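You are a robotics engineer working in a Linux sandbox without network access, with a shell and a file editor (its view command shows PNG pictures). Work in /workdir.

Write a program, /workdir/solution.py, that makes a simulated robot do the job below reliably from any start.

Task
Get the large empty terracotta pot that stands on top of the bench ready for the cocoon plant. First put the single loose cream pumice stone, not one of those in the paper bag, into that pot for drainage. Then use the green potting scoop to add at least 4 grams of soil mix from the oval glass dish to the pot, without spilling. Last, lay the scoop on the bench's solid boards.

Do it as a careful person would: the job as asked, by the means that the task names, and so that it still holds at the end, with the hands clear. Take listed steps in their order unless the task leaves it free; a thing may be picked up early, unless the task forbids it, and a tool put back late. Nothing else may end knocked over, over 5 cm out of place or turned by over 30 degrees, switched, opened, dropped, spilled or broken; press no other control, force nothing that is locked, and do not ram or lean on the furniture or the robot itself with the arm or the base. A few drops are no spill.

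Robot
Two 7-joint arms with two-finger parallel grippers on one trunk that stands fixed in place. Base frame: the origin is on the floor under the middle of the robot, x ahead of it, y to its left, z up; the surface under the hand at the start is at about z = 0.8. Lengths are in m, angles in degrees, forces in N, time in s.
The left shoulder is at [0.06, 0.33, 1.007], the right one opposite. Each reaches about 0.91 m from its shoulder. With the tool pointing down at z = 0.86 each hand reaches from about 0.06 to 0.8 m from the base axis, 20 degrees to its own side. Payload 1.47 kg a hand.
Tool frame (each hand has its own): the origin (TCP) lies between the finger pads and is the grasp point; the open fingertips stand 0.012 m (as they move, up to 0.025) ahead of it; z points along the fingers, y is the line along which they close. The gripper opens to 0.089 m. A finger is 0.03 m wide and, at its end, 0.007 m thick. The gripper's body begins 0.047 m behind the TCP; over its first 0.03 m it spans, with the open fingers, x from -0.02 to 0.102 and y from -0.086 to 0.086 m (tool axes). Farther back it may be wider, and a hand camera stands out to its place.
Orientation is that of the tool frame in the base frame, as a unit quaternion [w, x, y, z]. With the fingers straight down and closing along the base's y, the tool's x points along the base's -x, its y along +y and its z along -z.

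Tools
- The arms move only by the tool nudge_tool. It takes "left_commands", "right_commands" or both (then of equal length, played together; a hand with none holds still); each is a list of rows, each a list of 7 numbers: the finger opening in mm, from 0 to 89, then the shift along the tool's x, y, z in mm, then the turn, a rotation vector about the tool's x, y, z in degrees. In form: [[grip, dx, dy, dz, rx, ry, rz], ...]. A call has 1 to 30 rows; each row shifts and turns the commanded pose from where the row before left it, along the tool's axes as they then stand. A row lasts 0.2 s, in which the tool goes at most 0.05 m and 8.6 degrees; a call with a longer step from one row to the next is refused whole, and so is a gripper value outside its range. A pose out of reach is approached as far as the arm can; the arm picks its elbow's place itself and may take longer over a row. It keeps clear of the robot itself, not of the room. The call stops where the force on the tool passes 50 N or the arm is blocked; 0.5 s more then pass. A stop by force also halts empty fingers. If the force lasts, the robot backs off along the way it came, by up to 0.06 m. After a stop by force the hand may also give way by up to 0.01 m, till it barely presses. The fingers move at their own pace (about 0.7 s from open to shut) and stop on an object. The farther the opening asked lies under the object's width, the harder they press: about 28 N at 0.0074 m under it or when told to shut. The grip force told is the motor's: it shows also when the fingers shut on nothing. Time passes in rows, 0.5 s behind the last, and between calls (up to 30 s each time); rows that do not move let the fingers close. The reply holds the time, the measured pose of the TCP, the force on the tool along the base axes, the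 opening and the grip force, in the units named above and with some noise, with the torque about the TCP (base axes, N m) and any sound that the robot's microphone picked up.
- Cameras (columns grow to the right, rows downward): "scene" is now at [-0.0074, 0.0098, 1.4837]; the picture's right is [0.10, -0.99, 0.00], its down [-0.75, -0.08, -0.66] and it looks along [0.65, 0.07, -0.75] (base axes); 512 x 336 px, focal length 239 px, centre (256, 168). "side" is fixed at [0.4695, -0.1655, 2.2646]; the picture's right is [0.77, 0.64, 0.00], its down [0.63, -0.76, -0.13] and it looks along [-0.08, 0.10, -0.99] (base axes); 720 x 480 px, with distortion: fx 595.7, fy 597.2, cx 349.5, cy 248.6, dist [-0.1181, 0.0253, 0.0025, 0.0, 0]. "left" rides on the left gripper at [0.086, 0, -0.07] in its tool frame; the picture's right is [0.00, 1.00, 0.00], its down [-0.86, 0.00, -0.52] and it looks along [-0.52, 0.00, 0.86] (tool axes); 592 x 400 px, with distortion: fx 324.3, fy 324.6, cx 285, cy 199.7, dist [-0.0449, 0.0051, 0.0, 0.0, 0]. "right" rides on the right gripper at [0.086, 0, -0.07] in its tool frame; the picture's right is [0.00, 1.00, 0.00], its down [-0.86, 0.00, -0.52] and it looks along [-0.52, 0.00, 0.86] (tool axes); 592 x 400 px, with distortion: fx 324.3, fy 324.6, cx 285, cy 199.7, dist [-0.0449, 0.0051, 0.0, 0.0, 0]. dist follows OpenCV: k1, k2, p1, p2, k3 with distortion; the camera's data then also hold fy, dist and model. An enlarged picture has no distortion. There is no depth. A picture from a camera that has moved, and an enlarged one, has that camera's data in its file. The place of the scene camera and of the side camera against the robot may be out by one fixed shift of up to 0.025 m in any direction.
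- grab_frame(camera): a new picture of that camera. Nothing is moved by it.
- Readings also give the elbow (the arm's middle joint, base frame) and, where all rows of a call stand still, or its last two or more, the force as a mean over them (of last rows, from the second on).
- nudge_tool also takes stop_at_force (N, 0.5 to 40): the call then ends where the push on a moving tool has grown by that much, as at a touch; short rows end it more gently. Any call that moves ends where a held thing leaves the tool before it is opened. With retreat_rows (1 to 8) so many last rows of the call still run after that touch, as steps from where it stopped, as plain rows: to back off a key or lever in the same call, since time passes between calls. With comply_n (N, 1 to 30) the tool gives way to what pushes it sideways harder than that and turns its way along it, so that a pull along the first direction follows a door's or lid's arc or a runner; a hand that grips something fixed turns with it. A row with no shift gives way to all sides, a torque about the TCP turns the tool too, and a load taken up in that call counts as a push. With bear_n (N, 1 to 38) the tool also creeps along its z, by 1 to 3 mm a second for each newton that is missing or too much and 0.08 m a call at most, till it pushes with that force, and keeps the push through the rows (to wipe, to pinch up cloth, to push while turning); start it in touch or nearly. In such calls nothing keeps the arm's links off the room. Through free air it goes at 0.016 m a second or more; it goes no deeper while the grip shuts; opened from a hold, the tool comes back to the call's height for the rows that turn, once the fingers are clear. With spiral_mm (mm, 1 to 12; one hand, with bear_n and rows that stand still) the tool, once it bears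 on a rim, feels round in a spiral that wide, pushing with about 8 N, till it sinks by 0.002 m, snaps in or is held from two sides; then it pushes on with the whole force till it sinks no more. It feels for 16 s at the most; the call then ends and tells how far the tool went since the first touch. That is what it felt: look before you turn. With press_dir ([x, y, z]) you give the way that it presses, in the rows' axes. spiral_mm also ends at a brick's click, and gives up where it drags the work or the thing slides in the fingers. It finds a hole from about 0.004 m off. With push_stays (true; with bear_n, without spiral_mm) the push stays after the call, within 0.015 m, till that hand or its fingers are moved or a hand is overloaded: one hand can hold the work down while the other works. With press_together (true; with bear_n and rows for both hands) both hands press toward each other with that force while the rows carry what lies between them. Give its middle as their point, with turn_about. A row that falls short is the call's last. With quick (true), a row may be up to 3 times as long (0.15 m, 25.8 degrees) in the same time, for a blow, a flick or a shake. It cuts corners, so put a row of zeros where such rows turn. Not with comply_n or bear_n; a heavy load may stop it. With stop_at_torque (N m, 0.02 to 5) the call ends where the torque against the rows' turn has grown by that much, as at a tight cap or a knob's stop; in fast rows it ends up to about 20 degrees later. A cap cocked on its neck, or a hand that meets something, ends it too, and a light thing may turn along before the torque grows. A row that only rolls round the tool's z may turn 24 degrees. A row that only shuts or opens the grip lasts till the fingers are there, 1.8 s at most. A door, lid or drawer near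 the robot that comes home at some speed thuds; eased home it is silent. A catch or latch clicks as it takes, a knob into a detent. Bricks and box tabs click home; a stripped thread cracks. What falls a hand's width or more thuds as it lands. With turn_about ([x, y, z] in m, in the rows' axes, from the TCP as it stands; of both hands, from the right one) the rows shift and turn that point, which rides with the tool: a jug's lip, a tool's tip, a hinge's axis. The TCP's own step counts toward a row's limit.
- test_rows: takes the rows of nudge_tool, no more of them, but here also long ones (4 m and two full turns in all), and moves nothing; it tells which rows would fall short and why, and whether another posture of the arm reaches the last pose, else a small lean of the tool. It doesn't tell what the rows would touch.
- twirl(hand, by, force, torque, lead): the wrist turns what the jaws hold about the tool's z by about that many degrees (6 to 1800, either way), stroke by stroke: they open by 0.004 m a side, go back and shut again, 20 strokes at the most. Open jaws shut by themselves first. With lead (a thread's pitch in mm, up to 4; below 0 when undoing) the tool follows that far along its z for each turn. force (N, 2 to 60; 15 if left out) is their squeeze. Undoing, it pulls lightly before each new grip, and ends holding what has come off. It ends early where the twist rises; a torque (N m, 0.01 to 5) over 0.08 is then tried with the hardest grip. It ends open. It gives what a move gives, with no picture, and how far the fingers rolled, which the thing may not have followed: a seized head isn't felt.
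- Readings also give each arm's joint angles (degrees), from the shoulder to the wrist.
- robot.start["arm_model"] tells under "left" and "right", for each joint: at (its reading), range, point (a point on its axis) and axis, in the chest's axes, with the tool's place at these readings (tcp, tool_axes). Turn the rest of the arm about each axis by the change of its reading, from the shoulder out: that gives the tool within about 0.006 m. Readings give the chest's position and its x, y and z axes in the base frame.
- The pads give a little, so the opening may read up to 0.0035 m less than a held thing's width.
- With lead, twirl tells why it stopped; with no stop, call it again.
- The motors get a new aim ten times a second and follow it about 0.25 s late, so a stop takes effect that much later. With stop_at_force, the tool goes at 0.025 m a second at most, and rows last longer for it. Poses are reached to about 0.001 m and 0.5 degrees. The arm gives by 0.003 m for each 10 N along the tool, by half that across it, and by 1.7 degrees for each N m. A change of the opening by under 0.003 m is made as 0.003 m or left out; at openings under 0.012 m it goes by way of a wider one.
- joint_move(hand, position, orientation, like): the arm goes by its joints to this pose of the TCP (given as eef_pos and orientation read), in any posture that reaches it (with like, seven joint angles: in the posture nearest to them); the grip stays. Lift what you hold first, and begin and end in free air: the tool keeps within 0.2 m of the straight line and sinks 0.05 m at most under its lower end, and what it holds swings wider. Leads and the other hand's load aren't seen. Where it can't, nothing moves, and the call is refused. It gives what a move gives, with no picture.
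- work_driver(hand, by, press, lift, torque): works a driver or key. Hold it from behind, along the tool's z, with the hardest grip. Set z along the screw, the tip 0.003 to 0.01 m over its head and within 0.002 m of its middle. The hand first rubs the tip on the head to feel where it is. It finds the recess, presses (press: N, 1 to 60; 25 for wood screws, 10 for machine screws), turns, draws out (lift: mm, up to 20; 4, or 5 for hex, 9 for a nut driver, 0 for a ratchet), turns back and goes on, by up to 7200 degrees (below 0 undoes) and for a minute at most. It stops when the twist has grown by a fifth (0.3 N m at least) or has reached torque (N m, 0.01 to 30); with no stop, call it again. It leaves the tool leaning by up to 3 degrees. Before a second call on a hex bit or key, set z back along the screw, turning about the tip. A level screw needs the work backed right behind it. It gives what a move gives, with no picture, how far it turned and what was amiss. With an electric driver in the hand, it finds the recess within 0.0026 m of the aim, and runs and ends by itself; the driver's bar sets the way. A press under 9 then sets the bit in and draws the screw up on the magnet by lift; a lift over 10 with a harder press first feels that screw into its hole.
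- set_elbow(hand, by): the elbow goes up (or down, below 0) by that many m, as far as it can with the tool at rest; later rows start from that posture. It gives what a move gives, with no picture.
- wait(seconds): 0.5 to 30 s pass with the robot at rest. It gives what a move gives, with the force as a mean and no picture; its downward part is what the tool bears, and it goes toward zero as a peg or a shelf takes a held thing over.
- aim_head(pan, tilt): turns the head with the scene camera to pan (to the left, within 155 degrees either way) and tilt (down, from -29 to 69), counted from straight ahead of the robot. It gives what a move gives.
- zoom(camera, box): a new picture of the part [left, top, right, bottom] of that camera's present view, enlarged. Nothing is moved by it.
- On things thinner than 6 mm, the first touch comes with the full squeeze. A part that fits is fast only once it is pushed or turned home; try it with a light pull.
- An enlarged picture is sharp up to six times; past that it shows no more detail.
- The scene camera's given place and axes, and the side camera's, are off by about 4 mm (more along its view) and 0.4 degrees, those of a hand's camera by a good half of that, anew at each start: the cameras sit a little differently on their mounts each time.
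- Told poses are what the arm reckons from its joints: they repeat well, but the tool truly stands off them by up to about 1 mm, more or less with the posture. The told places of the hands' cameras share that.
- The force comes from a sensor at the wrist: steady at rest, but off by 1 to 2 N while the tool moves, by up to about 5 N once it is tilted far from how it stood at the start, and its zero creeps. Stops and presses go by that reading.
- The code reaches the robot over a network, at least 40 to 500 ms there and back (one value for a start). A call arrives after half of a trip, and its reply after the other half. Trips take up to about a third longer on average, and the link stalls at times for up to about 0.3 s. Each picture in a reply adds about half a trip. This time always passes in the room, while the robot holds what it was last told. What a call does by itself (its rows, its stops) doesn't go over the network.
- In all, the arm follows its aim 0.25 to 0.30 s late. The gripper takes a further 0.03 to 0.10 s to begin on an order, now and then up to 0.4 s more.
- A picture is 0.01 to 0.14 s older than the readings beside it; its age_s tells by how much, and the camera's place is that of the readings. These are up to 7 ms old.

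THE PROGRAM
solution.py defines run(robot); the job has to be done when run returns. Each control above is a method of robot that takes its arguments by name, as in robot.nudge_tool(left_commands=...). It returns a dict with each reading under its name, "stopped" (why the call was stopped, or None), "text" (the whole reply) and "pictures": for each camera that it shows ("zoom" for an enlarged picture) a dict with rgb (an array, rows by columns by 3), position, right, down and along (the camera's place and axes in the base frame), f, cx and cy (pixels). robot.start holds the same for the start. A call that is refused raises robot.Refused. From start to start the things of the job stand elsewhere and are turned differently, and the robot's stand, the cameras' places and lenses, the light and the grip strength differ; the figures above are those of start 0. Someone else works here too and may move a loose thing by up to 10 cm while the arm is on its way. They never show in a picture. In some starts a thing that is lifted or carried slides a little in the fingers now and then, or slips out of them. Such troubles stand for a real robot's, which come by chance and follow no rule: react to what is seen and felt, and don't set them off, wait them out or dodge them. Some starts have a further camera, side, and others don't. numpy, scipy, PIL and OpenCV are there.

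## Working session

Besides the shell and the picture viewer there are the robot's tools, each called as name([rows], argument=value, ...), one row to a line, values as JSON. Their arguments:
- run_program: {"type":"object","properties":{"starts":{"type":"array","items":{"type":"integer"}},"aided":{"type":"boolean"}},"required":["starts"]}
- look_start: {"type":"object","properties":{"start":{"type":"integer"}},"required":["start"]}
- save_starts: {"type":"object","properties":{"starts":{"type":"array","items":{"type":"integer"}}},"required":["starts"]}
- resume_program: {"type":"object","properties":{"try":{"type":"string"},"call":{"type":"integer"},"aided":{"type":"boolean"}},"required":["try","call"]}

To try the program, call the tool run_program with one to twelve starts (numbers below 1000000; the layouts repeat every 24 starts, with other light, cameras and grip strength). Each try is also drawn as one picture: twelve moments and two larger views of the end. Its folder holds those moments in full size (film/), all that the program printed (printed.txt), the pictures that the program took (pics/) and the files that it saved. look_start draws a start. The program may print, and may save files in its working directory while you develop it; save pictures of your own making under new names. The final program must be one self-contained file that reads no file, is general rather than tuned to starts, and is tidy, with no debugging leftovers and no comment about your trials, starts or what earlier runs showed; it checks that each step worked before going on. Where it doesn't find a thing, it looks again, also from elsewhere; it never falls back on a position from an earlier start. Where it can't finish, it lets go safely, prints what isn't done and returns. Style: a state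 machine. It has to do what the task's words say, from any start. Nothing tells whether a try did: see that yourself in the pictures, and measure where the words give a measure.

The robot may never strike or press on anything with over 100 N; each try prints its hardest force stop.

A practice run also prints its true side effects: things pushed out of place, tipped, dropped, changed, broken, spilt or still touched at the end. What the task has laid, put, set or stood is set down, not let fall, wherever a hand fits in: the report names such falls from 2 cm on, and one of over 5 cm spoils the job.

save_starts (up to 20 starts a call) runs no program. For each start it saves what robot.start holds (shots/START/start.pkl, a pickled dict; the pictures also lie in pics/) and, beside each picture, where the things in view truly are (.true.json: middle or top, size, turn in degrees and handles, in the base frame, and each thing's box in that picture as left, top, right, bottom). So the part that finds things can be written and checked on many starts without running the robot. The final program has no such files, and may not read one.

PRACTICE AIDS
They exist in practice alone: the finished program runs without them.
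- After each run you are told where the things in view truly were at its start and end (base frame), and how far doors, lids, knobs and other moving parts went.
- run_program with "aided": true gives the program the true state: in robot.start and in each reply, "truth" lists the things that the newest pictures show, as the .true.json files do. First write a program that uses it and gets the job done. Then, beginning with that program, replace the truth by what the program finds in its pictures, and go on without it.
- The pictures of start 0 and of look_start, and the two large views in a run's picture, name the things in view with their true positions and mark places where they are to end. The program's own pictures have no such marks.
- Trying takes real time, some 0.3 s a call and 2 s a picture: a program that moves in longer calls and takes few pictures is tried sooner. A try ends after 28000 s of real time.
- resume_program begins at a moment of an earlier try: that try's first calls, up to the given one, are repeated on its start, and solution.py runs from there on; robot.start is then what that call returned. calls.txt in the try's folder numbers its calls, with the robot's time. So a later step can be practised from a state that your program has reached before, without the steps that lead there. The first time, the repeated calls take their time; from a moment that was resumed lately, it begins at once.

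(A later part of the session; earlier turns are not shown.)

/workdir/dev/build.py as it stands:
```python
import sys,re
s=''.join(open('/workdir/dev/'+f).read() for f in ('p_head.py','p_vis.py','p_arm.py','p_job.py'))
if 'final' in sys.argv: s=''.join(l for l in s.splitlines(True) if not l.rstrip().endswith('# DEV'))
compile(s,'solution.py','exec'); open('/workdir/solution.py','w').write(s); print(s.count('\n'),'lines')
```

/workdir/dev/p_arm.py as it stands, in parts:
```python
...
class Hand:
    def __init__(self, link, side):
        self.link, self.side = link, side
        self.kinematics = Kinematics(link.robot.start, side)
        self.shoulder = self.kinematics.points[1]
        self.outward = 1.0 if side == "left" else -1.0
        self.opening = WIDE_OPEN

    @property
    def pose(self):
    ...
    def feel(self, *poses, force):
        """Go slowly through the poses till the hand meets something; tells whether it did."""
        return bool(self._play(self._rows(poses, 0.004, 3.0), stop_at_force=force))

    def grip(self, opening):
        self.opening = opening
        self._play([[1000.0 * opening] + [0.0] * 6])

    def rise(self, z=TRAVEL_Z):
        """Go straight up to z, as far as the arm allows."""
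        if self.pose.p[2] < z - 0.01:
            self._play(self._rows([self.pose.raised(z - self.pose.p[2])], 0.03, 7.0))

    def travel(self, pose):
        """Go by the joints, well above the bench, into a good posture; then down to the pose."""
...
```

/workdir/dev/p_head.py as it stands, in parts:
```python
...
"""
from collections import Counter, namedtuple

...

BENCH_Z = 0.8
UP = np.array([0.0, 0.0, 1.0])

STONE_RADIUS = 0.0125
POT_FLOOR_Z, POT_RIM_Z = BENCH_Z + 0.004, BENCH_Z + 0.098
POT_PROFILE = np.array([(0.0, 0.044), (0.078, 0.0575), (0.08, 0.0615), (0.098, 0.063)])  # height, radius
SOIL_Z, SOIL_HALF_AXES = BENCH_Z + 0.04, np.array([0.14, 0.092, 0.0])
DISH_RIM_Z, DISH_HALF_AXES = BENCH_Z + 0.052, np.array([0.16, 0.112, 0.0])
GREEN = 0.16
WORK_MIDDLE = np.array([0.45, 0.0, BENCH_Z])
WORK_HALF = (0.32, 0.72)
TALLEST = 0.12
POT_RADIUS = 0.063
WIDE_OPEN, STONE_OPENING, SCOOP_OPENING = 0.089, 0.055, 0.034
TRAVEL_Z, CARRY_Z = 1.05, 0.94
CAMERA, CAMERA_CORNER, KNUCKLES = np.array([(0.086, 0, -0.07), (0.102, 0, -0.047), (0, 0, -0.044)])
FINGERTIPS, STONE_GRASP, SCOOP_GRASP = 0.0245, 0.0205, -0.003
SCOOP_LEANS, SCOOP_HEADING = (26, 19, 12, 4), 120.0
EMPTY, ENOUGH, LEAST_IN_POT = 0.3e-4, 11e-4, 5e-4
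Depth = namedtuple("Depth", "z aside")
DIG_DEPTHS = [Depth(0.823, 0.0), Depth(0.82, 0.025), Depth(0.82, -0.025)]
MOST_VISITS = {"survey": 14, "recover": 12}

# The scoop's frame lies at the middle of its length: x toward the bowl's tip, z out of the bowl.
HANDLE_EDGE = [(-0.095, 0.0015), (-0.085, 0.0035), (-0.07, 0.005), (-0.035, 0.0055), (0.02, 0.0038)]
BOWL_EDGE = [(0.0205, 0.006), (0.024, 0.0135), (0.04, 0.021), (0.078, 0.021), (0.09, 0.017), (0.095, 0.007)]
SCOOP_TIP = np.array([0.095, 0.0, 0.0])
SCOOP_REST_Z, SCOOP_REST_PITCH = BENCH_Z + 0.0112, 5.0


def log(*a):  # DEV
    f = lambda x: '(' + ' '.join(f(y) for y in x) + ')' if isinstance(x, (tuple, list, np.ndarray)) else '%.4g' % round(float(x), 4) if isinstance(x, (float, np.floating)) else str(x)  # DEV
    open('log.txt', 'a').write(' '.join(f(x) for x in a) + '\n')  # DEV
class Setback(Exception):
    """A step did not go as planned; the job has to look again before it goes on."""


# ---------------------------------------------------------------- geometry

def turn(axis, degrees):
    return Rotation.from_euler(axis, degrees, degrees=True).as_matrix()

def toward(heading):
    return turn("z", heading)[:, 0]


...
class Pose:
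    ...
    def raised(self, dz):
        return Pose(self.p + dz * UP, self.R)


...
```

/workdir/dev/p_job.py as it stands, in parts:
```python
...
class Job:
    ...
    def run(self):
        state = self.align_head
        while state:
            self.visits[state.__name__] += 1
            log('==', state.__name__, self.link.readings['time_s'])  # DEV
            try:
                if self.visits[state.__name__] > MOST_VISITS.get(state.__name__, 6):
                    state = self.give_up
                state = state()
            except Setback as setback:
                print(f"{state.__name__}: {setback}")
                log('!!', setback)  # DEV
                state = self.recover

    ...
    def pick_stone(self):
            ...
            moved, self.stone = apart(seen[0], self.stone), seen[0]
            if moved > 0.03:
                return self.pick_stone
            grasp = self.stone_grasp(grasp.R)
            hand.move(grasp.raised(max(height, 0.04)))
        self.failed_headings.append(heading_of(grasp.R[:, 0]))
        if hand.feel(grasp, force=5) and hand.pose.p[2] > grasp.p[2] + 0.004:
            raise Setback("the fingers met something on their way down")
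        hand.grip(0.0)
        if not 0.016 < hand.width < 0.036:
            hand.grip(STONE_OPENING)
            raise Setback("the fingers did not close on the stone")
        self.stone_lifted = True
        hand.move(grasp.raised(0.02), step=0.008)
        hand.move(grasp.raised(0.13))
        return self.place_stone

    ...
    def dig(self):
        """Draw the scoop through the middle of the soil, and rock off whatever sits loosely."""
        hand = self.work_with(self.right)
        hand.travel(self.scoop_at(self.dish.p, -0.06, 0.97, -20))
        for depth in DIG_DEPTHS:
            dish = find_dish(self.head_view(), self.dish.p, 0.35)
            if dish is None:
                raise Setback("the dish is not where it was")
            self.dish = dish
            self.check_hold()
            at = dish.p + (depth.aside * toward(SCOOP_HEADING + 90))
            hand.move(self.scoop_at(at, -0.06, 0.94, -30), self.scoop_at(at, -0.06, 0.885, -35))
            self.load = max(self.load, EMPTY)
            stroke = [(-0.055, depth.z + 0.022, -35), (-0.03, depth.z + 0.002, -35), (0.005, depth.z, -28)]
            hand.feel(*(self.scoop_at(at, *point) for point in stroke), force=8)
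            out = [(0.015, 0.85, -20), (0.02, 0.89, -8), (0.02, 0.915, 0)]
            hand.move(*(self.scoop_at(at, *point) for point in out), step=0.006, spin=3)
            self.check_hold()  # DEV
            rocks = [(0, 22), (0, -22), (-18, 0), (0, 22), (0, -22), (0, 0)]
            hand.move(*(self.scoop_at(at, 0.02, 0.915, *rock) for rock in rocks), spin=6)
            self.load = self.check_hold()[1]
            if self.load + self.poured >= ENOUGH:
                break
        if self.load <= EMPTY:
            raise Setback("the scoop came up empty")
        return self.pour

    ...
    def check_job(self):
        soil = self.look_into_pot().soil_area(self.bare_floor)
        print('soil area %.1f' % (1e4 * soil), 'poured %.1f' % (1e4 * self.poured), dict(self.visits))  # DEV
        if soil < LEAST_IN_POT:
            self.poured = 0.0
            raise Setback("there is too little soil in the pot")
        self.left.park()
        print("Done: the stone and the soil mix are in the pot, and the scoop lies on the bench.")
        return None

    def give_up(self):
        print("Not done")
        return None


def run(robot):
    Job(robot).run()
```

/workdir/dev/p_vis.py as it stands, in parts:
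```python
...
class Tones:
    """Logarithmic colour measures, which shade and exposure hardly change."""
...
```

```bash
cd /workdir/dev; cat p_vis.py
```

```text
# ---------------------------------------------------------------- pictures

class Tones:
    """Logarithmic colour measures, which shade and exposure hardly change."""

    def __init__(self, rgb, blur=1.0):
        r, g, b = np.log(cv2.GaussianBlur(rgb, (0, 0), blur) + 5.0).transpose(2, 0, 1)
        self.light = (r + g + b) / 3
        self.red = r - g
        self.yellow = r - b
        self.green = np.minimum(g - (r + b) / 2, 2 * (g - np.maximum(r, b)) + 0.2)


class View:
    """A picture with its camera."""

    def __init__(self, picture):
        self.rgb = np.asarray(picture["rgb"], np.float32)
        self.eye = np.array(picture["position"], float)
        self.axes = np.array([picture["right"], picture["down"], picture["along"]], float)
        self.focal = np.array([picture["f"], picture.get("fy", picture["f"])], float)
        self.centre = np.array([picture["cx"], picture["cy"]], float) - 0.5
        self.radial = np.array(picture.get("dist", (0.0, 0.0)), float)[:2]

    def _bulge(self, xy):
        r2 = np.minimum((xy ** 2).sum(-1, keepdims=True), 3.0)
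        return 1 + self.radial[0] * r2 + self.radial[1] * r2 ** 2

    def pixels(self, points):
        local = (np.asarray(points) - self.eye) @ self.axes.T
        xy = local[..., :2] / np.maximum(local[..., 2:], 1e-3)
        return xy * self._bulge(xy) * self.focal + self.centre

    def rays(self, pixels):
        xy = seen = (np.asarray(pixels, float) - self.centre) / self.focal
        for _ in range(5):
            xy = seen / self._bulge(xy)
        return xy @ self.axes[:2] + self.axes[2]

    def on_plane(self, pixels, z):
        rays = self.rays(pixels)
        return self.eye + rays * ((z - self.eye[2]) / np.minimum(rays[..., 2:], -0.05))

    def shows(self, pixels, margin=1):
        return ((pixels >= margin) & (pixels <= np.array(self.rgb.shape[1::-1]) - 1 - margin)).all(-1)


class Plan:
    """A view redrawn to scale on a level plane: rows run along x, columns along y."""

    def __init__(self, view, middle, half, step):
        self.step = step
        self.points = grid(middle, half, step)
        self.corner = self.points[0, 0]
        pixels = view.pixels(self.points).astype(np.float32)
        self.seen = view.shows(pixels)
        self.rgb = cv2.remap(view.rgb, pixels, None, cv2.INTER_LINEAR, borderMode=cv2.BORDER_REPLICATE)

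    def place(self, cells):
        return self.corner + np.asarray(cells) @ (self.step * np.eye(2, 3))

    def cell(self, places):
        return (np.asarray(places)[..., :2] - self.corner[:2]) / self.step

    def disc(self, radius):
        return cv2.getStructuringElement(cv2.MORPH_ELLIPSE, (2 * int(round(radius / self.step)) + 1,) * 2)

    def opened(self, mask, radius):
        return cv2.morphologyEx(mask.astype(np.uint8), cv2.MORPH_OPEN, self.disc(radius)) > 0

    def closed(self, mask, radius):
        return cv2.morphologyEx(mask.astype(np.uint8), cv2.MORPH_CLOSE, self.disc(radius)) > 0

    def within(self, place, radius):
        return np.linalg.norm(self.points[..., :2] - place[:2], axis=-1) < radius

    def area(self, mask):
        return float(mask.sum()) * self.step ** 2

    def blobs(self, mask, least_area):
        labels, _ = ndimage.label(mask, np.ones((3, 3)))
        areas = np.bincount(labels.ravel()) * self.step ** 2
        return [labels == k for k in np.flatnonzero(areas >= least_area) if k]


def spread(points):
    """The middle of a patch of points, its half axes (long, short) as an ellipse, and its long direction."""
    values, vectors = np.linalg.eigh(np.cov(points[:, :2].T))
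    return points.mean(0), 2 * np.sqrt(np.maximum(values[::-1], 0)), np.r_[vectors[:, 1], 0.0]


def hull(mask):
    filled = np.zeros(mask.shape, np.uint8)
    cv2.fillConvexPoly(filled, cv2.convexHull(cv2.findNonZero(mask.astype(np.uint8))), 1)
    return filled > 0


def sample(image, cells):
    return ndimage.map_coordinates(image, np.moveaxis(cells, -1, 0), order=1, mode="nearest")


# ---------------------------------------------------------------- finding things

def closed_path(gain):
    """The column for each row of gain that sums highest, going round and never jumping."""
    count = len(gain)
    totals = [gain[0]]
    for k in range(1, 3 * count):
        totals.append(ndimage.maximum_filter1d(totals[-1], 3, mode="nearest") + gain[k % count])
    path = [int(totals[-1].argmax())]
    for total in totals[-2:count - 1:-1]:
        low = max(path[-1] - 1, 0)
        path.append(low + int(total[low:path[-1] + 2].argmax()))
    return np.array(path[::-1][:count])


def stone_likeness(tones, cell):
    """How well a closed, sharp, stone-sized edge on plain ground runs round cell (1 mm), and its middle."""
    spokes = np.array([toward(a)[:2] for a in range(0, 360, 10)])
    radii = np.arange(4, 42)
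    for _ in range(3):
        web = cell + spokes[:, None] * radii[:, None]
        light, yellow = sample(tones.light, web), sample(tones.yellow, web)
        edges = np.abs(np.gradient(light, axis=1)) + 2 * np.gradient(yellow, axis=1)
        rim = 3 + closed_path(np.minimum(edges[:, 3:18], 0.1))
        cell = cell + 2 * (spokes * radii[rim, None]).mean(0)
    sharp = np.sort(np.minimum(edges[np.arange(len(rim)), rim], 0.06))[:18].mean()
    busy = np.median(edges[:, 26:].max(1)) + np.median(np.abs(edges[:, :2]).max(1))
    ground = np.stack([0.3 * light[:, 24:].mean(1), yellow[:, 24:].mean(1)])
    uneven = np.percentile(np.abs(ground - np.median(ground, axis=1, keepdims=True)).sum(0), 60)
    widths = radii[rim].reshape(2, -1).sum(0)
    misfit = np.abs(widths - np.clip(widths, 22, 36)).mean()
    brighter = np.median(light[:, :4]) - np.median(light[:, 24:])
    if sharp < 0.018 or not -0.4 < brighter < 0.5:
        return 0.0, cell
    return sharp / (0.02 + busy + uneven) / (1 + misfit), cell


def find_stones(view, middle, half, least):
    """Places on the bench that may be the stone, which is greyer than the wood; the likeliest first."""
    plan = Plan(view, at_height(middle, BENCH_Z + 0.011), half, 0.001)
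    tones, yellow = Tones(plan.rgb, 1.0), Tones(plan.rgb, 4.0).yellow
    around = [np.roll(yellow, tuple((25 * toward(a)[:2]).astype(int)), (0, 1)) for a in range(0, 360, 30)]
    greyer = np.partition(around, 3, axis=0)[3] - yellow
    peaks = (greyer == ndimage.maximum_filter(greyer, 21)) & (greyer > 0.02) & plan.seen
    rated = sorted((stone_likeness(tones, cell) for cell in np.argwhere(peaks)), key=lambda r: -r[0])
    log('stones', *[(l, plan.place(c)[:2]) for l, c in rated[:3]])  # DEV
    return [plan.place(cell) for likeness, cell in rated if likeness >= least]


def find_pot(view, middle, half):
    """The place where most of the pot's silhouette borders on terracotta, or None."""
    red = Tones(view.rgb, 1.0).red
    outward = np.array([toward(a) for a in range(0, 360, 8)])
    heights, radii = BENCH_Z + POT_PROFILE[:, 0], POT_PROFILE[:, 1]
    scales = (view.eye[2] - POT_RIM_Z) / (view.eye[2] - heights)

    def agreement(places, gap):
        reach = ((places - view.eye) @ outward.T)[..., None] + radii
        level = (reach * scales).argmax(-1)
        sides = []
        for offset in (-gap, gap):
            points = places[:, None] + outward * (radii[level] + offset)[..., None]
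            points[..., 2] = heights[level]
            pixels = view.pixels(points)
            sides.append(np.where(view.shows(pixels), sample(red, pixels[..., ::-1]), np.nan))
        inner, outer = sides
        return np.nan_to_num(np.clip((inner - np.maximum(outer, 0.15)) / 0.25, 0, 1) * (inner > 0.35)).mean(1)

    place = at_height(middle, POT_RIM_Z)
    for span, step, gap in ((half, 0.006, 0.007), (0.01, 0.001, 0.003)):
        places = grid(place, span, step).reshape(-1, 3)
        scores = agreement(places, gap)
        if scores.max() < 0.3:
            return None
        near = (np.linalg.norm(places - places[scores.argmax()], axis=1) < 0.01) & (scores > 0.95 * scores.max())
        place = places[near].mean(0)
    log('pot', scores.max(), place)  # DEV
    return place


def best_match(plan, weights, shape, border, headings):
    """Where a flat shape covers most of weights, with least just outside it: score, place and heading."""
    reach = int((np.abs(shape).max() * 1.05 + border) / plan.step) + 1
    best = (-1.0, None, None)
    for heading in headings:
        inside = np.zeros((2 * reach + 1,) * 2, np.uint8)
        corners = (shape @ turn("z", heading).T)[:, 1::-1] / plan.step + reach
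        cv2.fillPoly(inside, [np.round(corners).astype(np.int32)], 1)
        outside = cv2.dilate(inside, plan.disc(border)) - inside
        kernel = (inside / inside.sum() - outside / outside.sum()).astype(np.float32)
        scores = cv2.filter2D(weights.astype(np.float32), -1, kernel, borderType=cv2.BORDER_CONSTANT)
        if scores.max() > best[0]:
            best = (scores.max(), plan.place(np.unravel_index(scores.argmax(), scores.shape)), heading)
    return best


def find_dish(view, middle, half):
    """The oval of grainy, brown soil: its middle and the heading of its length, or None."""
    plan = Plan(view, at_height(middle, SOIL_Z), half, 0.002)
    fine, smooth = Tones(plan.rgb, 1.0), Tones(plan.rgb, 3.0)
    grainy = cv2.GaussianBlur(np.abs(fine.light - smooth.light), (0, 0), 2)
    brown = smooth.red - np.median(smooth.red[plan.seen])
    soil = np.clip((grainy - 0.02) / 0.03, 0, 1) * np.clip(brown / 0.06, 0, 1) * (brown < 0.38) * plan.seen
    score, place, heading = best_match(plan, soil, CIRCLE * SOIL_HALF_AXES, 0.02, range(0, 180, 10))
    log('dish', score, place, heading)  # DEV
    return Pose(place, turn("z", heading)) if score > 0.35 else None


def find_scoop(view, middle, half, z=SCOOP_REST_Z):
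    """The green shape of the scoop, lying about level at height z, or None."""
    plan = Plan(view, at_height(middle, z), half, 0.002)
    green = (Tones(plan.rgb, 0.7).green > GREEN) & plan.seen
    score, place, heading = best_match(plan, green, SCOOP_OUTLINE, 0.016, range(0, 360, 5))
    log('scoop', score, place, heading)  # DEV
    return Pose(place, scoop_axes(heading, SCOOP_REST_PITCH)) if score > 0.45 else None


def fit_scoop(views, guess, slack):
    """Lay the scoop's outline on the green edges in the views. Slack tells how far the guess may be
    out, along and about the scoop's axes. Gives the pose and the share of the outline that fits."""
    depths = []
    for view in views:
        green = (Tones(view.rgb, 1.0).green > GREEN).astype(np.uint8)
        green = cv2.morphologyEx(green, cv2.MORPH_OPEN, np.ones((3, 3)))
        depth = cv2.distanceTransform(green, cv2.DIST_L2, 5) - cv2.distanceTransform(1 - green, cv2.DIST_L2, 5)
        depths.append(cv2.GaussianBlur(depth, (0, 0), 1.0))

    def posed(x):
        change = x * slack
        return guess @ Pose(change[:3], Rotation.from_rotvec(change[3:], degrees=True).as_matrix())

    def misses(x):
        points = posed(x).apply(SCOOP_OUTLINE)
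        found = []
        for view, depth in zip(views, depths):
            pixels = view.pixels(points)
            metres = np.linalg.norm(points - view.eye, axis=1) / view.focal[0]
            found.append(np.where(view.shows(pixels), sample(depth, pixels[:, ::-1]) * metres, 0.0015))
        return np.concatenate(found)

    def residuals(x, scale):
        miss = misses(x) / scale
        return np.r_[miss / np.sqrt(1 + miss ** 2), x]

    fits = []
    for slide in (0.0, -0.8, 0.8):
        x = np.array([slide, 0, 0, 0, 0, 0])
        for scale in (0.003, 0.001):
            fit = least_squares(residuals, x, args=(scale,), max_nfev=25)
            x = fit.x
        fits.append((fit.cost, tuple(x)))
    x = np.array(min(fits)[1])
    return posed(x), float((np.abs(misses(x)) < 0.002).mean())


def soil_in_bowl(view, scoop):
    """The area of the bowl that soil covers; what is out of view counts like the nearest part in view."""
    points = grid(np.array([0.058, 0.0, -0.005]), (0.033, 0.016), 0.001)
    pixels = view.pixels(scoop.apply(points))
    covered = sample(Tones(view.rgb, 1.0).green, pixels[..., ::-1]) < 0.5 * GREEN
    inside = np.abs(points[..., 1]) < np.interp(points[..., 0], *np.transpose(BOWL_EDGE)) - 0.004
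    return float((covered & inside).sum()) * 0.001 ** 2


class PotFloor:
    """The floor of the pot, seen from above."""

    def __init__(self, view, pot):
        self.plan = Plan(view, at_height(pot, POT_FLOOR_Z + 0.008), 0.06, 0.0005)
        self.tones = Tones(self.plan.rgb, 2.5)
        self.floor = self.plan.within(pot, 0.045)

    def stone_area(self):
        clay = np.median(self.tones.red[~self.floor])
        pale = (self.tones.red < 0.6 * clay) & (self.tones.light > np.median(self.tones.light[self.floor]))
        return self.plan.area(self.plan.opened(pale & self.floor, 0.006))

    def soil_area(self, before):
        """The area that has become duller and darker, against the pot's wall, since the earlier view."""
        duller = before.tones.red - self.tones.red + 0.3 * (before.tones.light - self.tones.light)
        soil = (duller - np.median(duller[~self.floor]) > 0.13) & self.floor
        return self.plan.area(self.plan.opened(soil, 0.002))


class Bench:
    """Where the solid boards lie bare and how tall the clutter may be, leaving out the given things."""

    def __init__(self, view, things):
        self.plan = plan = Plan(view, WORK_MIDDLE, (0.35, 0.8), 0.003)
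        without_seams = cv2.medianBlur(cv2.morphologyEx(plan.rgb, cv2.MORPH_CLOSE, np.ones((3, 1))), 5)
        tones = Tones(without_seams, 0.8)
        middle = plan.within(WORK_MIDDLE, 0.5) & (np.abs(plan.points[..., 0] - WORK_MIDDLE[0]) < 0.15)
        light, red, yellow = (t - np.median(t[middle]) for t in (tones.light, tones.red, tones.yellow))
        edge = sum(np.hypot(*np.gradient(t)) for t in (light, 2 * yellow))
        plain = (edge < 0.035) & (light > -0.6) & (np.abs(red) < 0.1) & (np.abs(yellow) < 0.18) & plan.seen
        top = hull(self._wide_parts(plain))
        for points in things:
            cells = plan.cell(view.on_plane(view.pixels(points), BENCH_Z))
            cover = cv2.fillConvexPoly(np.zeros(plain.shape, np.uint8), cv2.convexHull(cells[:, ::-1].astype(np.int32)), 1)
            plain |= top & (cv2.dilate(cover, plan.disc(0.021)) > 0)
        bare = plan.closed(self._wide_parts(plain), 0.006)
        self.room = ndimage.distance_transform_edt(bare) * plan.step
        clutter = plan.opened(~bare & (top | (plan.points[..., 0] > WORK_MIDDLE[0])), 0.018)
        bulk = ndimage.maximum_filter(ndimage.distance_transform_edt(clutter), 15) * plan.step
        self.heights = np.minimum(3 * bulk, TALLEST) * clutter

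    def _wide_parts(self, mask):
        wide = self.plan.blobs(self.plan.opened(self.plan.closed(mask, 0.003), 0.021), 0.03)
        if not wide:
            raise Setback("the bench's boards are not in view")
        return np.any(wide, axis=0)

    def room_at(self, points):
        return sample(self.room, self.plan.cell(points))

    def height_at(self, points):
        return sample(self.heights, self.plan.cell(points))
```

run_program(starts=[97,98,102,106], aided=true)

```text
start 97: the program ran to its end; ended at 136 s after 81 calls; force stops 0; side effects: none; picture: runs/016_start97/film.png
truly, at the start (base frame, m): pumice stone middle [0.357, 0.313, 0.811], turned -39.0 degrees; large terracotta pot middle [0.408, -0.222, 0.849], turned 143.0 degrees; green potting scoop middle [0.343, -0.392, 0.804], turned -148.0 degrees; oval glass dish middle [0.361, 0.105, 0.826], turned -88.0 degrees; potting bench top [0.46, 0.05, 0.8], turned -90.0 degrees; cream glazed pot middle [0.575, -0.335, 0.858], turned -90.0 degrees; shrivelled leaf middle [0.543, -0.182, 0.803], turned -55.0 degrees; pebble cup middle [0.575, -0.495, 0.838], turned -90.0 degrees; cocoon plant leaf middle [0.572, -0.103, 0.805], turned -140.0 degrees; cocoon plant leaf middle [0.528, -0.028, 0.805], turned 40.0 degrees
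truly, at the end (base frame, m): pumice stone middle [0.404, -0.228, 0.818], turned -58.0 degrees; large terracotta pot middle [0.408, -0.222, 0.849], turned 144.0 degrees; green potting scoop middle [0.374, -0.42, 0.804], turned 60.0 degrees; oval glass dish middle [0.361, 0.105, 0.826], turned -88.0 degrees; potting bench top [0.46, 0.05, 0.8], turned -90.0 degrees; lid middle [0.6, 0.605, 0.894], turned -90.0 degrees; pebble cup middle [0.575, -0.495, 0.838], turned -90.0 degrees; fertiliser jar middle [0.6, 0.605, 0.849], turned -90.0 degrees; cream glazed pot middle [0.575, -0.335, 0.858], turned -90.0 degrees; fertiliser saucer middle [0.625, 0.44, 0.809], turned -90.0 degrees; kitchen scale tare button middle [0.509, 0.74, 0.819], slid to -0.0 (shut 0.0, open 0.002); moisture meter middle [0.675, -0.668, 0.813], turned -90.0 degrees; tweezer spoon middle [0.581, 0.285, 0.805], turned 70.0 degrees; pot saucer middle [0.575, -0.71, 0.81], turned -90.0 degrees; sprung prong of the tweezer spoon middle [0.565, 0.261, 0.805], turned to -0.0 degrees (shut 0.0, open 15.0)
truly, parts that move: kitchen scale tare button slides from 0 (shut) to 2 (open) mm: -0 at the start, -0 to -0 on the way, -0 at the end; sprung prong of the tweezer spoon turns from 0 (shut) to 15 (open) degrees: -0 at the start, -0 to -0 on the way, -0 at the end; tool drawer slides from 0 (shut) to 320 (open) mm: 0 at the start, 0 to 0 on the way, 0 at the end; label drawer slides from 0 (shut) to 320 (open) mm: 0 at the start, 0 to 0 on the way, 0 at the end; cloth drawer slides from 0 (shut) to 320 (open) mm: 0 at the start, 0 to 0 on the way, 0 at the end
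[ WARN:0@9.619] global loadsave.cpp:1063 imwrite_ Unsupported depth image for selected encoder is fallbacked to CV_8U.
soil area 35.2 poured 11.9 {'align_head': 1, 'survey': 2, 'find_stone': 1, 'pick_stone': 1, 'place_stone': 1, 'check_stone': 1, 'pick_scoop': 1, 'dig': 1, 'pour': 1, 'lay_scoop': 1, 'check_job': 1}
Done: the stone and the soil mix are in the pot, and the scoop lies on the bench.

start 98: the program ran to its end; ended at 195 s after 114 calls; force stops 0; side effects: none; picture: runs/016_start98/film.png
truly, at the start (base frame, m): pumice stone middle [0.346, 0.275, 0.811], turned -63.0 degrees; large terracotta pot middle [0.45, -0.2, 0.849], turned -90.0 degrees; green potting scoop middle [0.341, -0.435, 0.804], turned -72.0 degrees; oval glass dish middle [0.44, 0.05, 0.826], turned -90.0 degrees; potting bench top [0.51, 0.0, 0.8], turned -90.0 degrees; cream glazed pot middle [0.625, -0.385, 0.858], turned -90.0 degrees; shrivelled leaf middle [0.593, -0.232, 0.803], turned -55.0 degrees; cocoon plant leaf middle [0.622, -0.153, 0.805], turned -140.0 degrees
truly, at the end (base frame, m): pumice stone middle [0.425, -0.22, 0.815], turned -30.0 degrees; large terracotta pot middle [0.45, -0.2, 0.849], turned -90.0 degrees; green potting scoop middle [0.358, -0.432, 0.804], turned 90.0 degrees; oval glass dish middle [0.44, 0.05, 0.826], turned -90.0 degrees; potting bench top [0.51, 0.0, 0.8], turned -90.0 degrees; lid middle [0.65, 0.555, 0.894], turned -90.0 degrees; pebble cup middle [0.625, -0.545, 0.838], turned -90.0 degrees; cream glazed pot middle [0.625, -0.385, 0.858], turned -90.0 degrees; fertiliser jar middle [0.65, 0.555, 0.849], turned -90.0 degrees; kitchen scale tare button middle [0.559, 0.69, 0.819], slid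 to -0.0 (shut 0.0, open 0.002); fertiliser saucer middle [0.675, 0.39, 0.809], turned -90.0 degrees
truly, parts that move: tool drawer slides from 0 (shut) to 320 (open) mm: 0 at the start, 0 to 0 on the way, 0 at the end; kitchen scale tare button slides from 0 (shut) to 2 (open) mm: -0 at the start, -0 to -0 on the way, -0 at the end; sprung prong of the tweezer spoon turns from 0 (shut) to 15 (open) degrees: -0 at the start, -0 to -0 on the way, -0 at the end; label drawer slides from 0 (shut) to 320 (open) mm: 0 at the start, 0 to 0 on the way, 0 at the end; cloth drawer slides from 0 (shut) to 320 (open) mm: 0 at the start, 0 to 0 on the way, 0 at the end
[ WARN:0@10.214] global loadsave.cpp:1063 imwrite_ Unsupported depth image for selected encoder is fallbacked to CV_8U.
pick_stone: the left hand lost what it held
soil area 38.4 poured 13.0 {'align_head': 1, 'survey': 4, 'find_stone': 2, 'pick_stone': 2, 'recover': 1, 'check_stone': 2, 'place_stone': 1, 'pick_scoop': 1, 'dig': 1, 'pour': 1, 'lay_scoop': 1, 'check_job': 1}
Done: the stone and the soil mix are in the pot, and the scoop lies on the bench.

start 102: the program ran to its end; ended at 137 s after 81 calls; force stops 0; side effects: none; picture: runs/016_start102/film.png
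truly, at the start (base frame, m): pumice stone middle [0.468, 0.358, 0.811], turned 89.0 degrees; large terracotta pot middle [0.471, -0.194, 0.849], turned -80.0 degrees; green potting scoop middle [0.395, -0.336, 0.804], turned -19.0 degrees; oval glass dish middle [0.369, 0.105, 0.826], turned -80.0 degrees; potting bench top [0.51, 0.05, 0.8], turned -90.0 degrees
truly, at the end (base frame, m): pumice stone middle [0.453, -0.181, 0.818], turned 136.0 degrees; large terracotta pot middle [0.471, -0.194, 0.849], turned -80.0 degrees; green potting scoop middle [0.399, -0.381, 0.804], turned 90.0 degrees; oval glass dish middle [0.369, 0.105, 0.826], turned -80.0 degrees; potting bench top [0.51, 0.05, 0.8], turned -90.0 degrees; lid middle [0.65, 0.605, 0.894], turned -90.0 degrees; pebble cup middle [0.625, -0.495, 0.838], turned -90.0 degrees; fertiliser jar middle [0.65, 0.605, 0.849], turned -90.0 degrees; cream glazed pot middle [0.625, -0.335, 0.858], turned -90.0 degrees; fertiliser saucer middle [0.675, 0.44, 0.809], turned -90.0 degrees; kitchen scale tare button middle [0.559, 0.74, 0.819], slid to -0.0 (shut 0.0, open 0.002)
truly, parts that move: kitchen scale tare button slides from 0 (shut) to 2 (open) mm: -0 at the start, -0 to -0 on the way, -0 at the end; sprung prong of the tweezer spoon turns from 0 (shut) to 15 (open) degrees: -0 at the start, -0 to -0 on the way, -0 at the end; label drawer slides from 0 (shut) to 320 (open) mm: 0 at the start, 0 to 0 on the way, 0 at the end; tool drawer slides from 0 (shut) to 320 (open) mm: 0 at the start, 0 to 0 on the way, 0 at the end; cloth drawer slides from 0 (shut) to 320 (open) mm: 0 at the start, 0 to 0 on the way, 0 at the end
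[ WARN:0@9.648] global loadsave.cpp:1063 imwrite_ Unsupported depth image for selected encoder is fallbacked to CV_8U.
soil area 40.0 poured 13.9 {'align_head': 1, 'survey': 2, 'find_stone': 1, 'pick_stone': 1, 'place_stone': 1, 'check_stone': 1, 'pick_scoop': 1, 'dig': 1, 'pour': 1, 'lay_scoop': 1, 'check_job': 1}
Done: the stone and the soil mix are in the pot, and the scoop lies on the bench.

start 106: the program ran to its end; ended at 172 s after 90 calls; force stops 0; side effects: none; picture: runs/016_start106/film.png
truly, at the start (base frame, m): pumice stone middle [0.52, 0.449, 0.811], turned -158.0 degrees; large terracotta pot middle [0.423, -0.209, 0.849], turned 23.0 degrees; green potting scoop middle [0.332, -0.459, 0.804], turned -97.0 degrees; oval glass dish middle [0.39, 0.05, 0.826], turned -90.0 degrees; potting bench top [0.46, 0.0, 0.8], turned -90.0 degrees; shrivelled leaf middle [0.543, -0.232, 0.803], turned -55.0 degrees; cocoon plant leaf middle [0.528, -0.078, 0.805], turned 40.0 degrees; cocoon plant leaf middle [0.583, -0.009, 0.805], turned -70.0 degrees; cream glazed pot middle [0.575, -0.385, 0.858], turned -90.0 degrees; cocoon plant leaf middle [0.572, -0.153, 0.805], turned -140.0 degrees; sprung prong of the tweezer spoon middle [0.565, 0.211, 0.805], turned to -0.0 degrees (shut 0.0, open 15.0)
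truly, at the end (base frame, m): pumice stone middle [0.422, -0.198, 0.818], turned -160.0 degrees; large terracotta pot middle [0.423, -0.209, 0.849], turned 23.0 degrees; green potting scoop middle [0.329, -0.458, 0.804], turned 89.0 degrees; oval glass dish middle [0.39, 0.05, 0.826], turned -90.0 degrees; potting bench top [0.46, 0.0, 0.8], turned -90.0 degrees; lid middle [0.6, 0.555, 0.894], turned -90.0 degrees; pebble cup middle [0.575, -0.545, 0.838], turned -90.0 degrees; cream glazed pot middle [0.575, -0.385, 0.858], turned -90.0 degrees; fertiliser jar middle [0.6, 0.555, 0.849], turned -90.0 degrees; kitchen scale tare button middle [0.509, 0.69, 0.819], slid to -0.0 (shut 0.0, open 0.002); fertiliser saucer middle [0.625, 0.39, 0.809], turned -90.0 degrees; moisture meter middle [0.675, -0.718, 0.813], turned -90.0 degrees
truly, parts that move: sprung prong of the tweezer spoon turns from 0 (shut) to 15 (open) degrees: -0 at the start, -0 to -0 on the way, -0 at the end; kitchen scale tare button slides from 0 (shut) to 2 (open) mm: -0 at the start, -0 to -0 on the way, -0 at the end; tool drawer slides from 0 (shut) to 320 (open) mm: 0 at the start, 0 to 0 on the way, 0 at the end; label drawer slides from 0 (shut) to 320 (open) mm: 0 at the start, 0 to 0 on the way, 0 at the end; cloth drawer slides from 0 (shut) to 320 (open) mm: 0 at the start, 0 to 0 on the way, 0 at the end
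[ WARN:0@10.098] global loadsave.cpp:1063 imwrite_ Unsupported depth image for selected encoder is fallbacked to CV_8U.
soil area 41.3 poured 14.1 {'align_head': 1, 'survey': 2, 'find_stone': 1, 'pick_stone': 1, 'place_stone': 1, 'check_stone': 1, 'pick_scoop': 1, 'dig': 1, 'pour': 1, 'lay_scoop': 1, 'check_job': 1}
Done: the stone and the soil mix are in the pot, and the scoop lies on the bench.
```

```bash
cd /workdir/runs; grep -v truth 016_start98/log.txt | cut -c1-170 | sed -n 1,50p; echo; grep -E "==|hold|!!" 016_start106/log.txt | cut -c1-150;  grep -E "hold|!!" 016_start97/log.txt 016_start102/log.txt | cut -c1-150
```

```text
== align_head 0
  joint t 3.1 left (0.4393 0.5002 1.16) w 0.0888 (-4 -10 -17 95 -3 94 -22) None
  joint t 6.5 right (0.4396 -0.5 1.16) w 0.0888 (4 -10 -24 95 -4 95 -20) None
pot 0.8418 (0.4598 -0.2099 0.898)
  joint t 10.5 right (0.4113 -0.2234 1.081) w 0.0888 (15 -41 1 142 1 55 -0) None
pot 1 (0.4501 -0.1989 0.898)
shift (-0.0097 0.011 0)
== survey 10.5
  joint t 12.6 right (0.4398 -0.5007 1.16) w 0.0888 (2 -10 -23 95 -4 94 -21) None
pot 0.8326 (0.4502 -0.1992 0.898)
dish 0.8597 (0.438 0.056 0.84) 80
scoop 0.9095 (0.346 -0.442 0.8112) 290
== find_stone 12.6
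stones (1.109 (0.3432 0.2773)) (0.2698 (0.6289 0.5467)) (0.2178 (0.2413 0.3209))
== pick_stone 12.6
  nudge t 15.9 left (0.4397 0.4999 1.16) w 0.0548 F (0.1 0 0) (-4 -10 -17 95 -3 94 -22) None
  joint t 17.9 left (0.343 0.2768 1.05) w 0.0548 (9 -38 2 136 1 82 -16) None
  nudge t 18.9 left (0.3434 0.2777 0.9915) w 0.0548 F (-0.1 -0.5 0.4) (9 -38 2 146 1 72 -16) None
stones (0.7295 (0.3447 0.2755)) (0.2021 (0.4047 0.179)) (0.1468 (0.3627 0.1463))
  nudge t 20.8 left (0.3455 0.2755 0.9015) w 0.0548 F (0 0.6 0.1) (9 -32 2 157 2 54 -16) None
stones (0.5923 (0.3441 0.2757)) (0.1422 (0.3591 0.1395)) (0.1269 (0.4016 0.1742))
  nudge t 22.2 left (0.3439 0.2759 0.8714) w 0.0548 F (0.1 0.1 0) (9 -29 2 161 1 48 -16) None
  nudge t 24.9 left (0.3438 0.2757 0.8316) w 0.0548 F (-0.2 0.1 -0.3) (9 -22 2 163 1 39 -16) None
  nudge t 26.2 left (0.3451 0.2757 0.8344) w 0.0233 F (-0.4 0.1 4.9) (9 -22 2 163 1 39 -16) None
  nudge t 27.6 left (0.3431 0.2756 0.8482) w 0 F (0 0.4 0.3) (9 -25 2 162 1 43 -16) stopped in row 3 (left hand): the held thing left the tool; the commanded pose is now 
!! the left hand lost what it held
== recover 27.6
  nudge t 29.3 left (0.3431 0.2755 0.98) w 0 F (0.2 0 -0.4) (9 -37 2 147 1 70 -16) None
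  nudge t 30.8 left (0.343 0.2755 0.9803) w 0.0888 F (0.2 -0.4 -0.6) (9 -37 2 147 1 70 -16) None
  nudge t 31.7 right (0.44 -0.5002 1.16) w 0.0888 F (0.2 0.2 0.2) (3 -10 -23 95 -4 94 -20) None
== survey 31.7
  nudge t 33 left (0.3425 0.2755 1.049) w 0.0888 F (0 0.2 -0.3) (9 -38 2 136 1 82 -16) None
  joint t 35 left (0.4402 0.5003 1.16) w 0.0888 (2 -10 -23 95 -4 94 -21) None
pot 0.8356 (0.4502 -0.1991 0.898)
dish 0.8641 (0.44 0.056 0.84) 80
scoop 0.9111 (0.346 -0.442 0.8112) 290
== check_stone 35
  nudge t 37.5 left (0.4403 0.5 1.16) w 0.0888 F (0.2 0 -0.2) (2 -10 -23 95 -4 94 -21) None
  joint t 40.2 left (0.4213 -0.1578 1.05) w 0.0888 (37 8 18 103 -3 46 2) None
  nudge t 42 left (0.4195 -0.1599 1.022) w 0.0888 F (-0.1 -0.1 -0.2) (37 9 18 106 -5 42 3) None
pot 1 (0.4507 -0.1986 0.898)
stone area 0
== survey 42
  nudge t 43.2 left (0.4193 -0.1591 1.049) w 0.0888 F (0.3 -0.1 -0.7) (37 8 18 103 -4 46 3) None
  joint t 45.1 left (0.4391 0.5002 1.161) w 0.0888 (4 -11 -24 95 -4 94 -20) None
pot 0.8305 (0.4503 -0.1991 0.898)
dish 0.8666 (0.438 0.056 0.84) 80
scoop 0.906 (0.346 -0.442 0.8112) 290
== find_stone 45.1
stones (1.075 (0.3428 0.2771)) (0.2449 (0.4878 0.2115)) (0.2401 (0.2416 0.3196))

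== align_head 0
== survey 10.8
== find_stone 13.4
== pick_stone 13.4
== place_stone 31.5
== check_stone 46
== survey 53.4
== pick_scoop 56.9
hold 1 (0.0057 0.0013 0.0195) 22.77 -0.3785 load 0
== dig 78
hold 1 (0.0058 0.0003 0.0195) 23.58 -0.2872 load 0
hold 0.9112 (0.0032 0.0002 0.018) 23.82 -0.0406 load 8.76
hold 0.9439 (0.0028 -0.0002 0.0181) 23.48 0.6969 load 9.77
hold 0.9393 (0.0029 -0.0002 0.0179) 23.79 0.6775 load 9.75
hold 0.8645 (0.0032 0.0003 0.0174) 23.75 0.6347 load 13.55
hold 0.8738 (0.0039 0.0006 0.0179) 23.82 0.9818 load 14.27
== pour 127.2
hold 0.8224 (0.0006 0.0003 0.0177) 27.02 1.59 load 14.09
hold 0.986 (-0.0021 -0 0.016) 27.46 1.142 load 0
== lay_scoop 147.8
hold 1 (-0.0024 0.0004 0.0164) 26.1 0.9426 load 0
== check_job 159.6
016_start97/log.txt:hold 1 (0.0068 -0.0007 0.0171) 23.04 -0.2106 load 0
016_start97/log.txt:hold 1 (0.0014 -0 0.0164) 23.84 -0.0341 load 0
016_start97/log.txt:hold 0.8458 (-0.0017 -0.0001 0.0132) 25.28 -1.965 load 10.5
016_start97/log.txt:hold 0.8879 (-0.0012 -0.0002 0.0136) 25.38 -3.06 load 11.66
016_start97/log.txt:hold 0.8879 (-0.0005 -0.0001 0.0132) 26.18 -3.193 load 11.93
016_start97/log.txt:hold 0.9813 (-0.0004 -0.0001 0.0152) 27.22 -3.642 load 0
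016_start97/log.txt:hold 0.9953 (-0.0007 0.0003 0.0137) 25.68 -3.444 load 0
016_start102/log.txt:hold 0.9907 (0.0056 -0.002 0.0196) 21.71 -0.6955 load 0
016_start102/log.txt:hold 1 (-0.0054 -0.0012 0.0165) 23.74 -1.385 load 0
016_start102/log.txt:hold 0.7757 (-0.0051 -0.0011 0.0156) 23.4 -1.814 load 12.37
016_start102/log.txt:hold 0.785 (-0.0044 -0.0008 0.015) 23.74 -1.66 load 13.74
016_start102/log.txt:hold 0.785 (-0.0041 -0.0013 0.0155) 24.67 -1.664 load 13.9
016_start102/log.txt:hold 1 (-0.0082 -0.0012 0.015) 25.74 -0.9365 load 0
016_start102/log.txt:hold 0.9673 (-0.0132 -0.0006 0.0132) 29.16 -1.633 load 0.21
```

View /workdir/runs/016_start98/film.png

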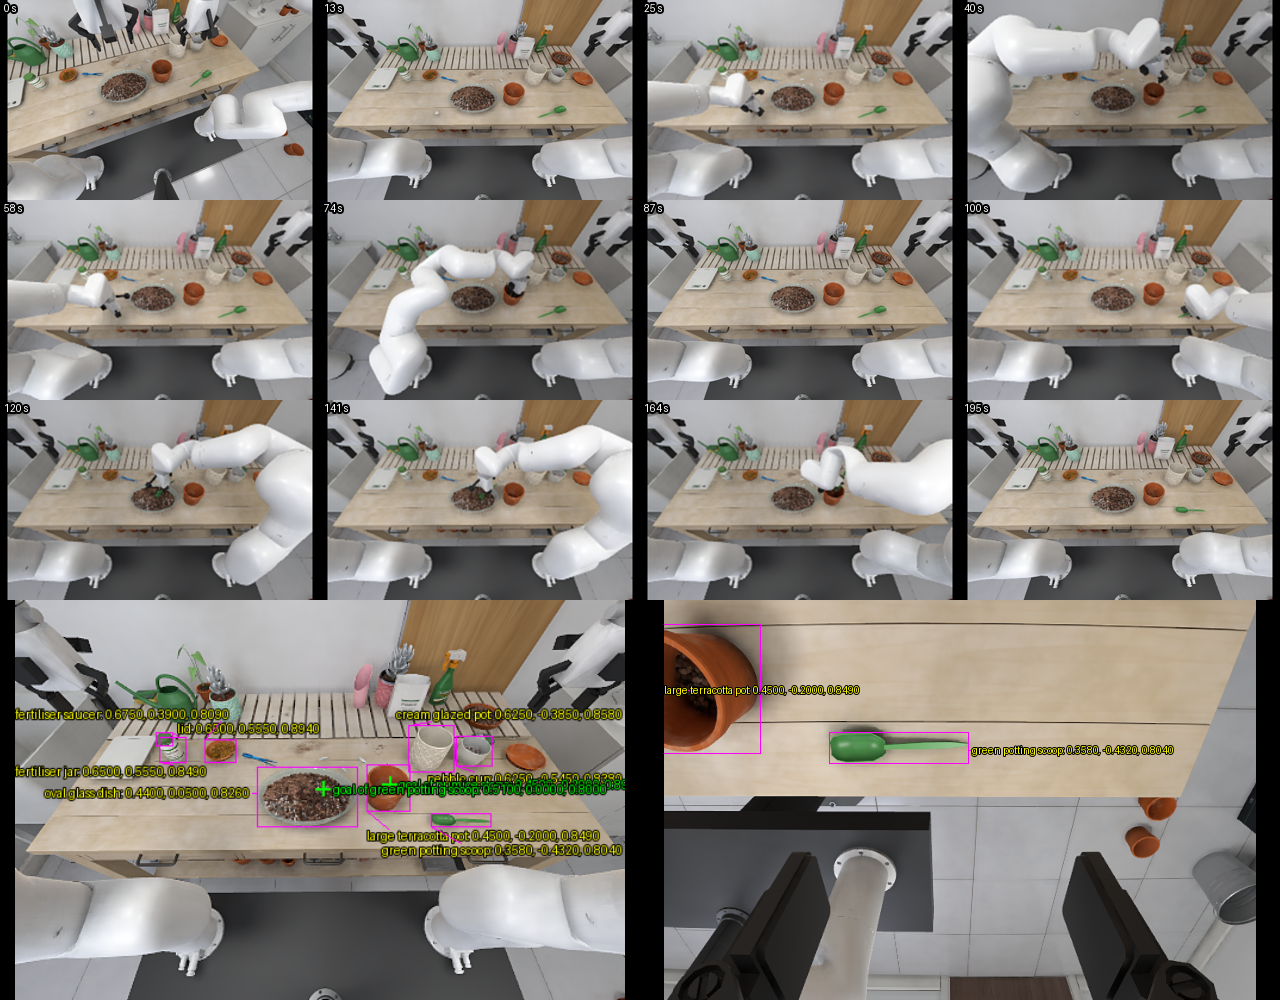

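```bash
cd /workdir/dev; cp -r /workdir/dev /workdir/dev_bak1; python - <<'E'
import re
h=open('p_head.py').read()
a=h.index('BENCH_Z = 0.8'); b=h.index('def log(')
h=h[:a]+'''UP = np.array([0.0, 0.0, 1.0])

# The bench, and the part of it that is searched.
BENCH_Z = 0.8
WORK_MIDDLE, WORK_HALF = np.array([0.45, 0.0, BENCH_Z]), (0.32, 0.72)
TALLEST_CLUTTER = 0.12

# The pot (its profile gives heights and outer radii) and the dish with the soil.
POT_PROFILE = np.array([(0.0, 0.044), (0.078, 0.0575), (0.08, 0.0615), (0.098, 0.063)])
POT_FLOOR_Z, POT_RIM_Z, POT_RADIUS = BENCH_Z + 0.004, BENCH_Z + 0.098, 0.063
SOIL_Z, SOIL_HALF_AXES = BENCH_Z + 0.04, np.array([0.14, 0.092, 0.0])
DISH_RIM_Z, DISH_HALF_AXES = BENCH_Z + 0.052, np.array([0.16, 0.112, 0.0])

# The scoop. Its frame lies at the middle of its length: x toward the bowl's tip, z out of the bowl.
HANDLE_EDGE = [(-0.095, 0.0015), (-0.085, 0.0035), (-0.07, 0.005), (-0.035, 0.0055), (0.02, 0.0038)]
BOWL_EDGE = [(0.0205, 0.006), (0.024, 0.0135), (0.04, 0.021), (0.078, 0.021), (0.09, 0.017), (0.095, 0.007)]
SCOOP_TIP = np.array([0.095, 0.0, 0.0])
SCOOP_REST_Z, SCOOP_REST_PITCH = BENCH_Z + 0.0112, 5.0
GREEN = 0.16  # the least Tones.green of its paint

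# Points of a hand, in its tool's frame, and openings of the fingers.
CAMERA, CAMERA_CORNER, KNUCKLES = np.array([(0.086, 0, -0.07), (0.102, 0, -0.047), (0, 0, -0.044)])
FINGERTIPS = 0.0245
WIDE_OPEN, STONE_OPENING, SCOOP_OPENING = 0.089, 0.055, 0.034

# How things are held and carried.
STONE_GRASP = 0.0205  # the stone's middle, along the tool's z
SCOOP_GRASP = -0.003  # the fingertips, along the scoop's x
SCOOP_LEANS = (26, 19, 12, 4)  # of the hand against the scoop, the best first
SCOOP_HEADING = 120.0  # while digging and pouring
TRAVEL_Z, CARRY_Z = 1.05, 0.94
STROKES = [(0.823, 0.0), (0.82, 0.025), (0.82, -0.025)]  # through the soil: the tip's z, and how far aside

# Soil is measured by the area that it covers (square metres).
EMPTY = 0.3e-4  # of the scoop's bowl: less than one grain
ENOUGH = 11e-4  # of the scoop's bowl: about 8 g
ENOUGH_IN_POT = 20e-4  # of the pot's floor: over 5 g

# How often a state may be entered before the job is given up.
PATIENCE, MORE_PATIENCE = 7, {"survey": 18, "recover": 14}


'''+h[b:]
h=h.replace("from collections import Counter, namedtuple","from collections import Counter")
open('p_head.py','w').write(h)
v=open('p_vis.py').read().replace('TALLEST)','TALLEST_CLUTTER)'); open('p_vis.py','w').write(v)
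j=open('p_job.py').read()
j=j.replace('''        while state:
            self.visits[state.__name__] += 1
            log('==', state.__name__, self.link.readings['time_s'])  # DEV
            try:
                if self.visits[state.__name__] > MOST_VISITS.get(state.__name__, 6):
                    state = self.give_up
                state = state()
            except Setback as setback:
                print(f"{state.__name__}: {setback}")
''','''        while state:
            name = state.__name__
            self.visits[name] += 1
            log('==', name, self.link.readings['time_s'])  # DEV
            if self.visits[name] > MORE_PATIENCE.get(name, PATIENCE):
                state = self.give_up
            try:
                state = state()
            except Setback as setback:
                print(f"{name}: {setback}")
''')
j=j.replace("for depth in DIG_DEPTHS:","for z, aside in STROKES:").replace("(depth.aside * toward(SCOOP_HEADING + 90))","aside * toward(SCOOP_HEADING + 90)").replace("depth.z","z")
j=j.replace("LEAST_IN_POT","ENOUGH_IN_POT")
j=j.replace('''    def give_up(self):
        print("Not done")
        return None
''','''    def give_up(self):
        """Put what the hands hold back where it was taken from, clear the bench, and tell what is left to do."""
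        for hand in self.hands:
            for step in (hand.put_back, hand.park):
                try:
                    step()
                except Setback as setback:
                    print(f"give_up: {setback}")
        steps = {"the stone is not in the pot": self.stone_in_pot,
                 "the pot is not seen to hold 4 g of soil mix": self.poured >= ENOUGH,
                 "the scoop has not been laid on the boards": self.scoop_laid}
        print("Not done: " + ("; ".join(text for text, done in steps.items() if not done) or "the last check") + ".")
        return None
''')
j=j.replace('''        hand.grip(0.0)
        if not 0.016''','''        hand.take()
        if not 0.016''').replace('''        hand.grip(0.0)
        self.hold =''','''        hand.take()
        self.hold =''')
open('p_job.py','w').write(j)
a=open('p_arm.py').read()
a=a.replace('''        self.opening = WIDE_OPEN

    @property''','''        self.opening, self.taken_at = WIDE_OPEN, None

    @property''')
a=a.replace('''    def rise(self''','''    def take(self):
        self.taken_at = self.pose
        self.grip(0.0)

    def put_back(self):
        """Lower what the hand holds where it was taken, till it touches, and let go."""
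        if self.holds:
            self.travel(self.taken_at.raised(0.15))
            self.feel(self.taken_at.raised(-0.01), force=2.5)
            self.grip(self.width + 0.025)

    def rise(self''')
open('p_arm.py','w').write(a)
E
sed -i "s/cv2.imwrite('bench%d.png' % self.visits\['survey'\], np.clip(\(.*\), 0, 255)\[/cv2.imwrite('bench%d.png' % self.visits['survey'], np.clip(\1, 0, 255).astype(np.uint8)[/" p_job.py; python build.py
```

```text
1070 lines
```

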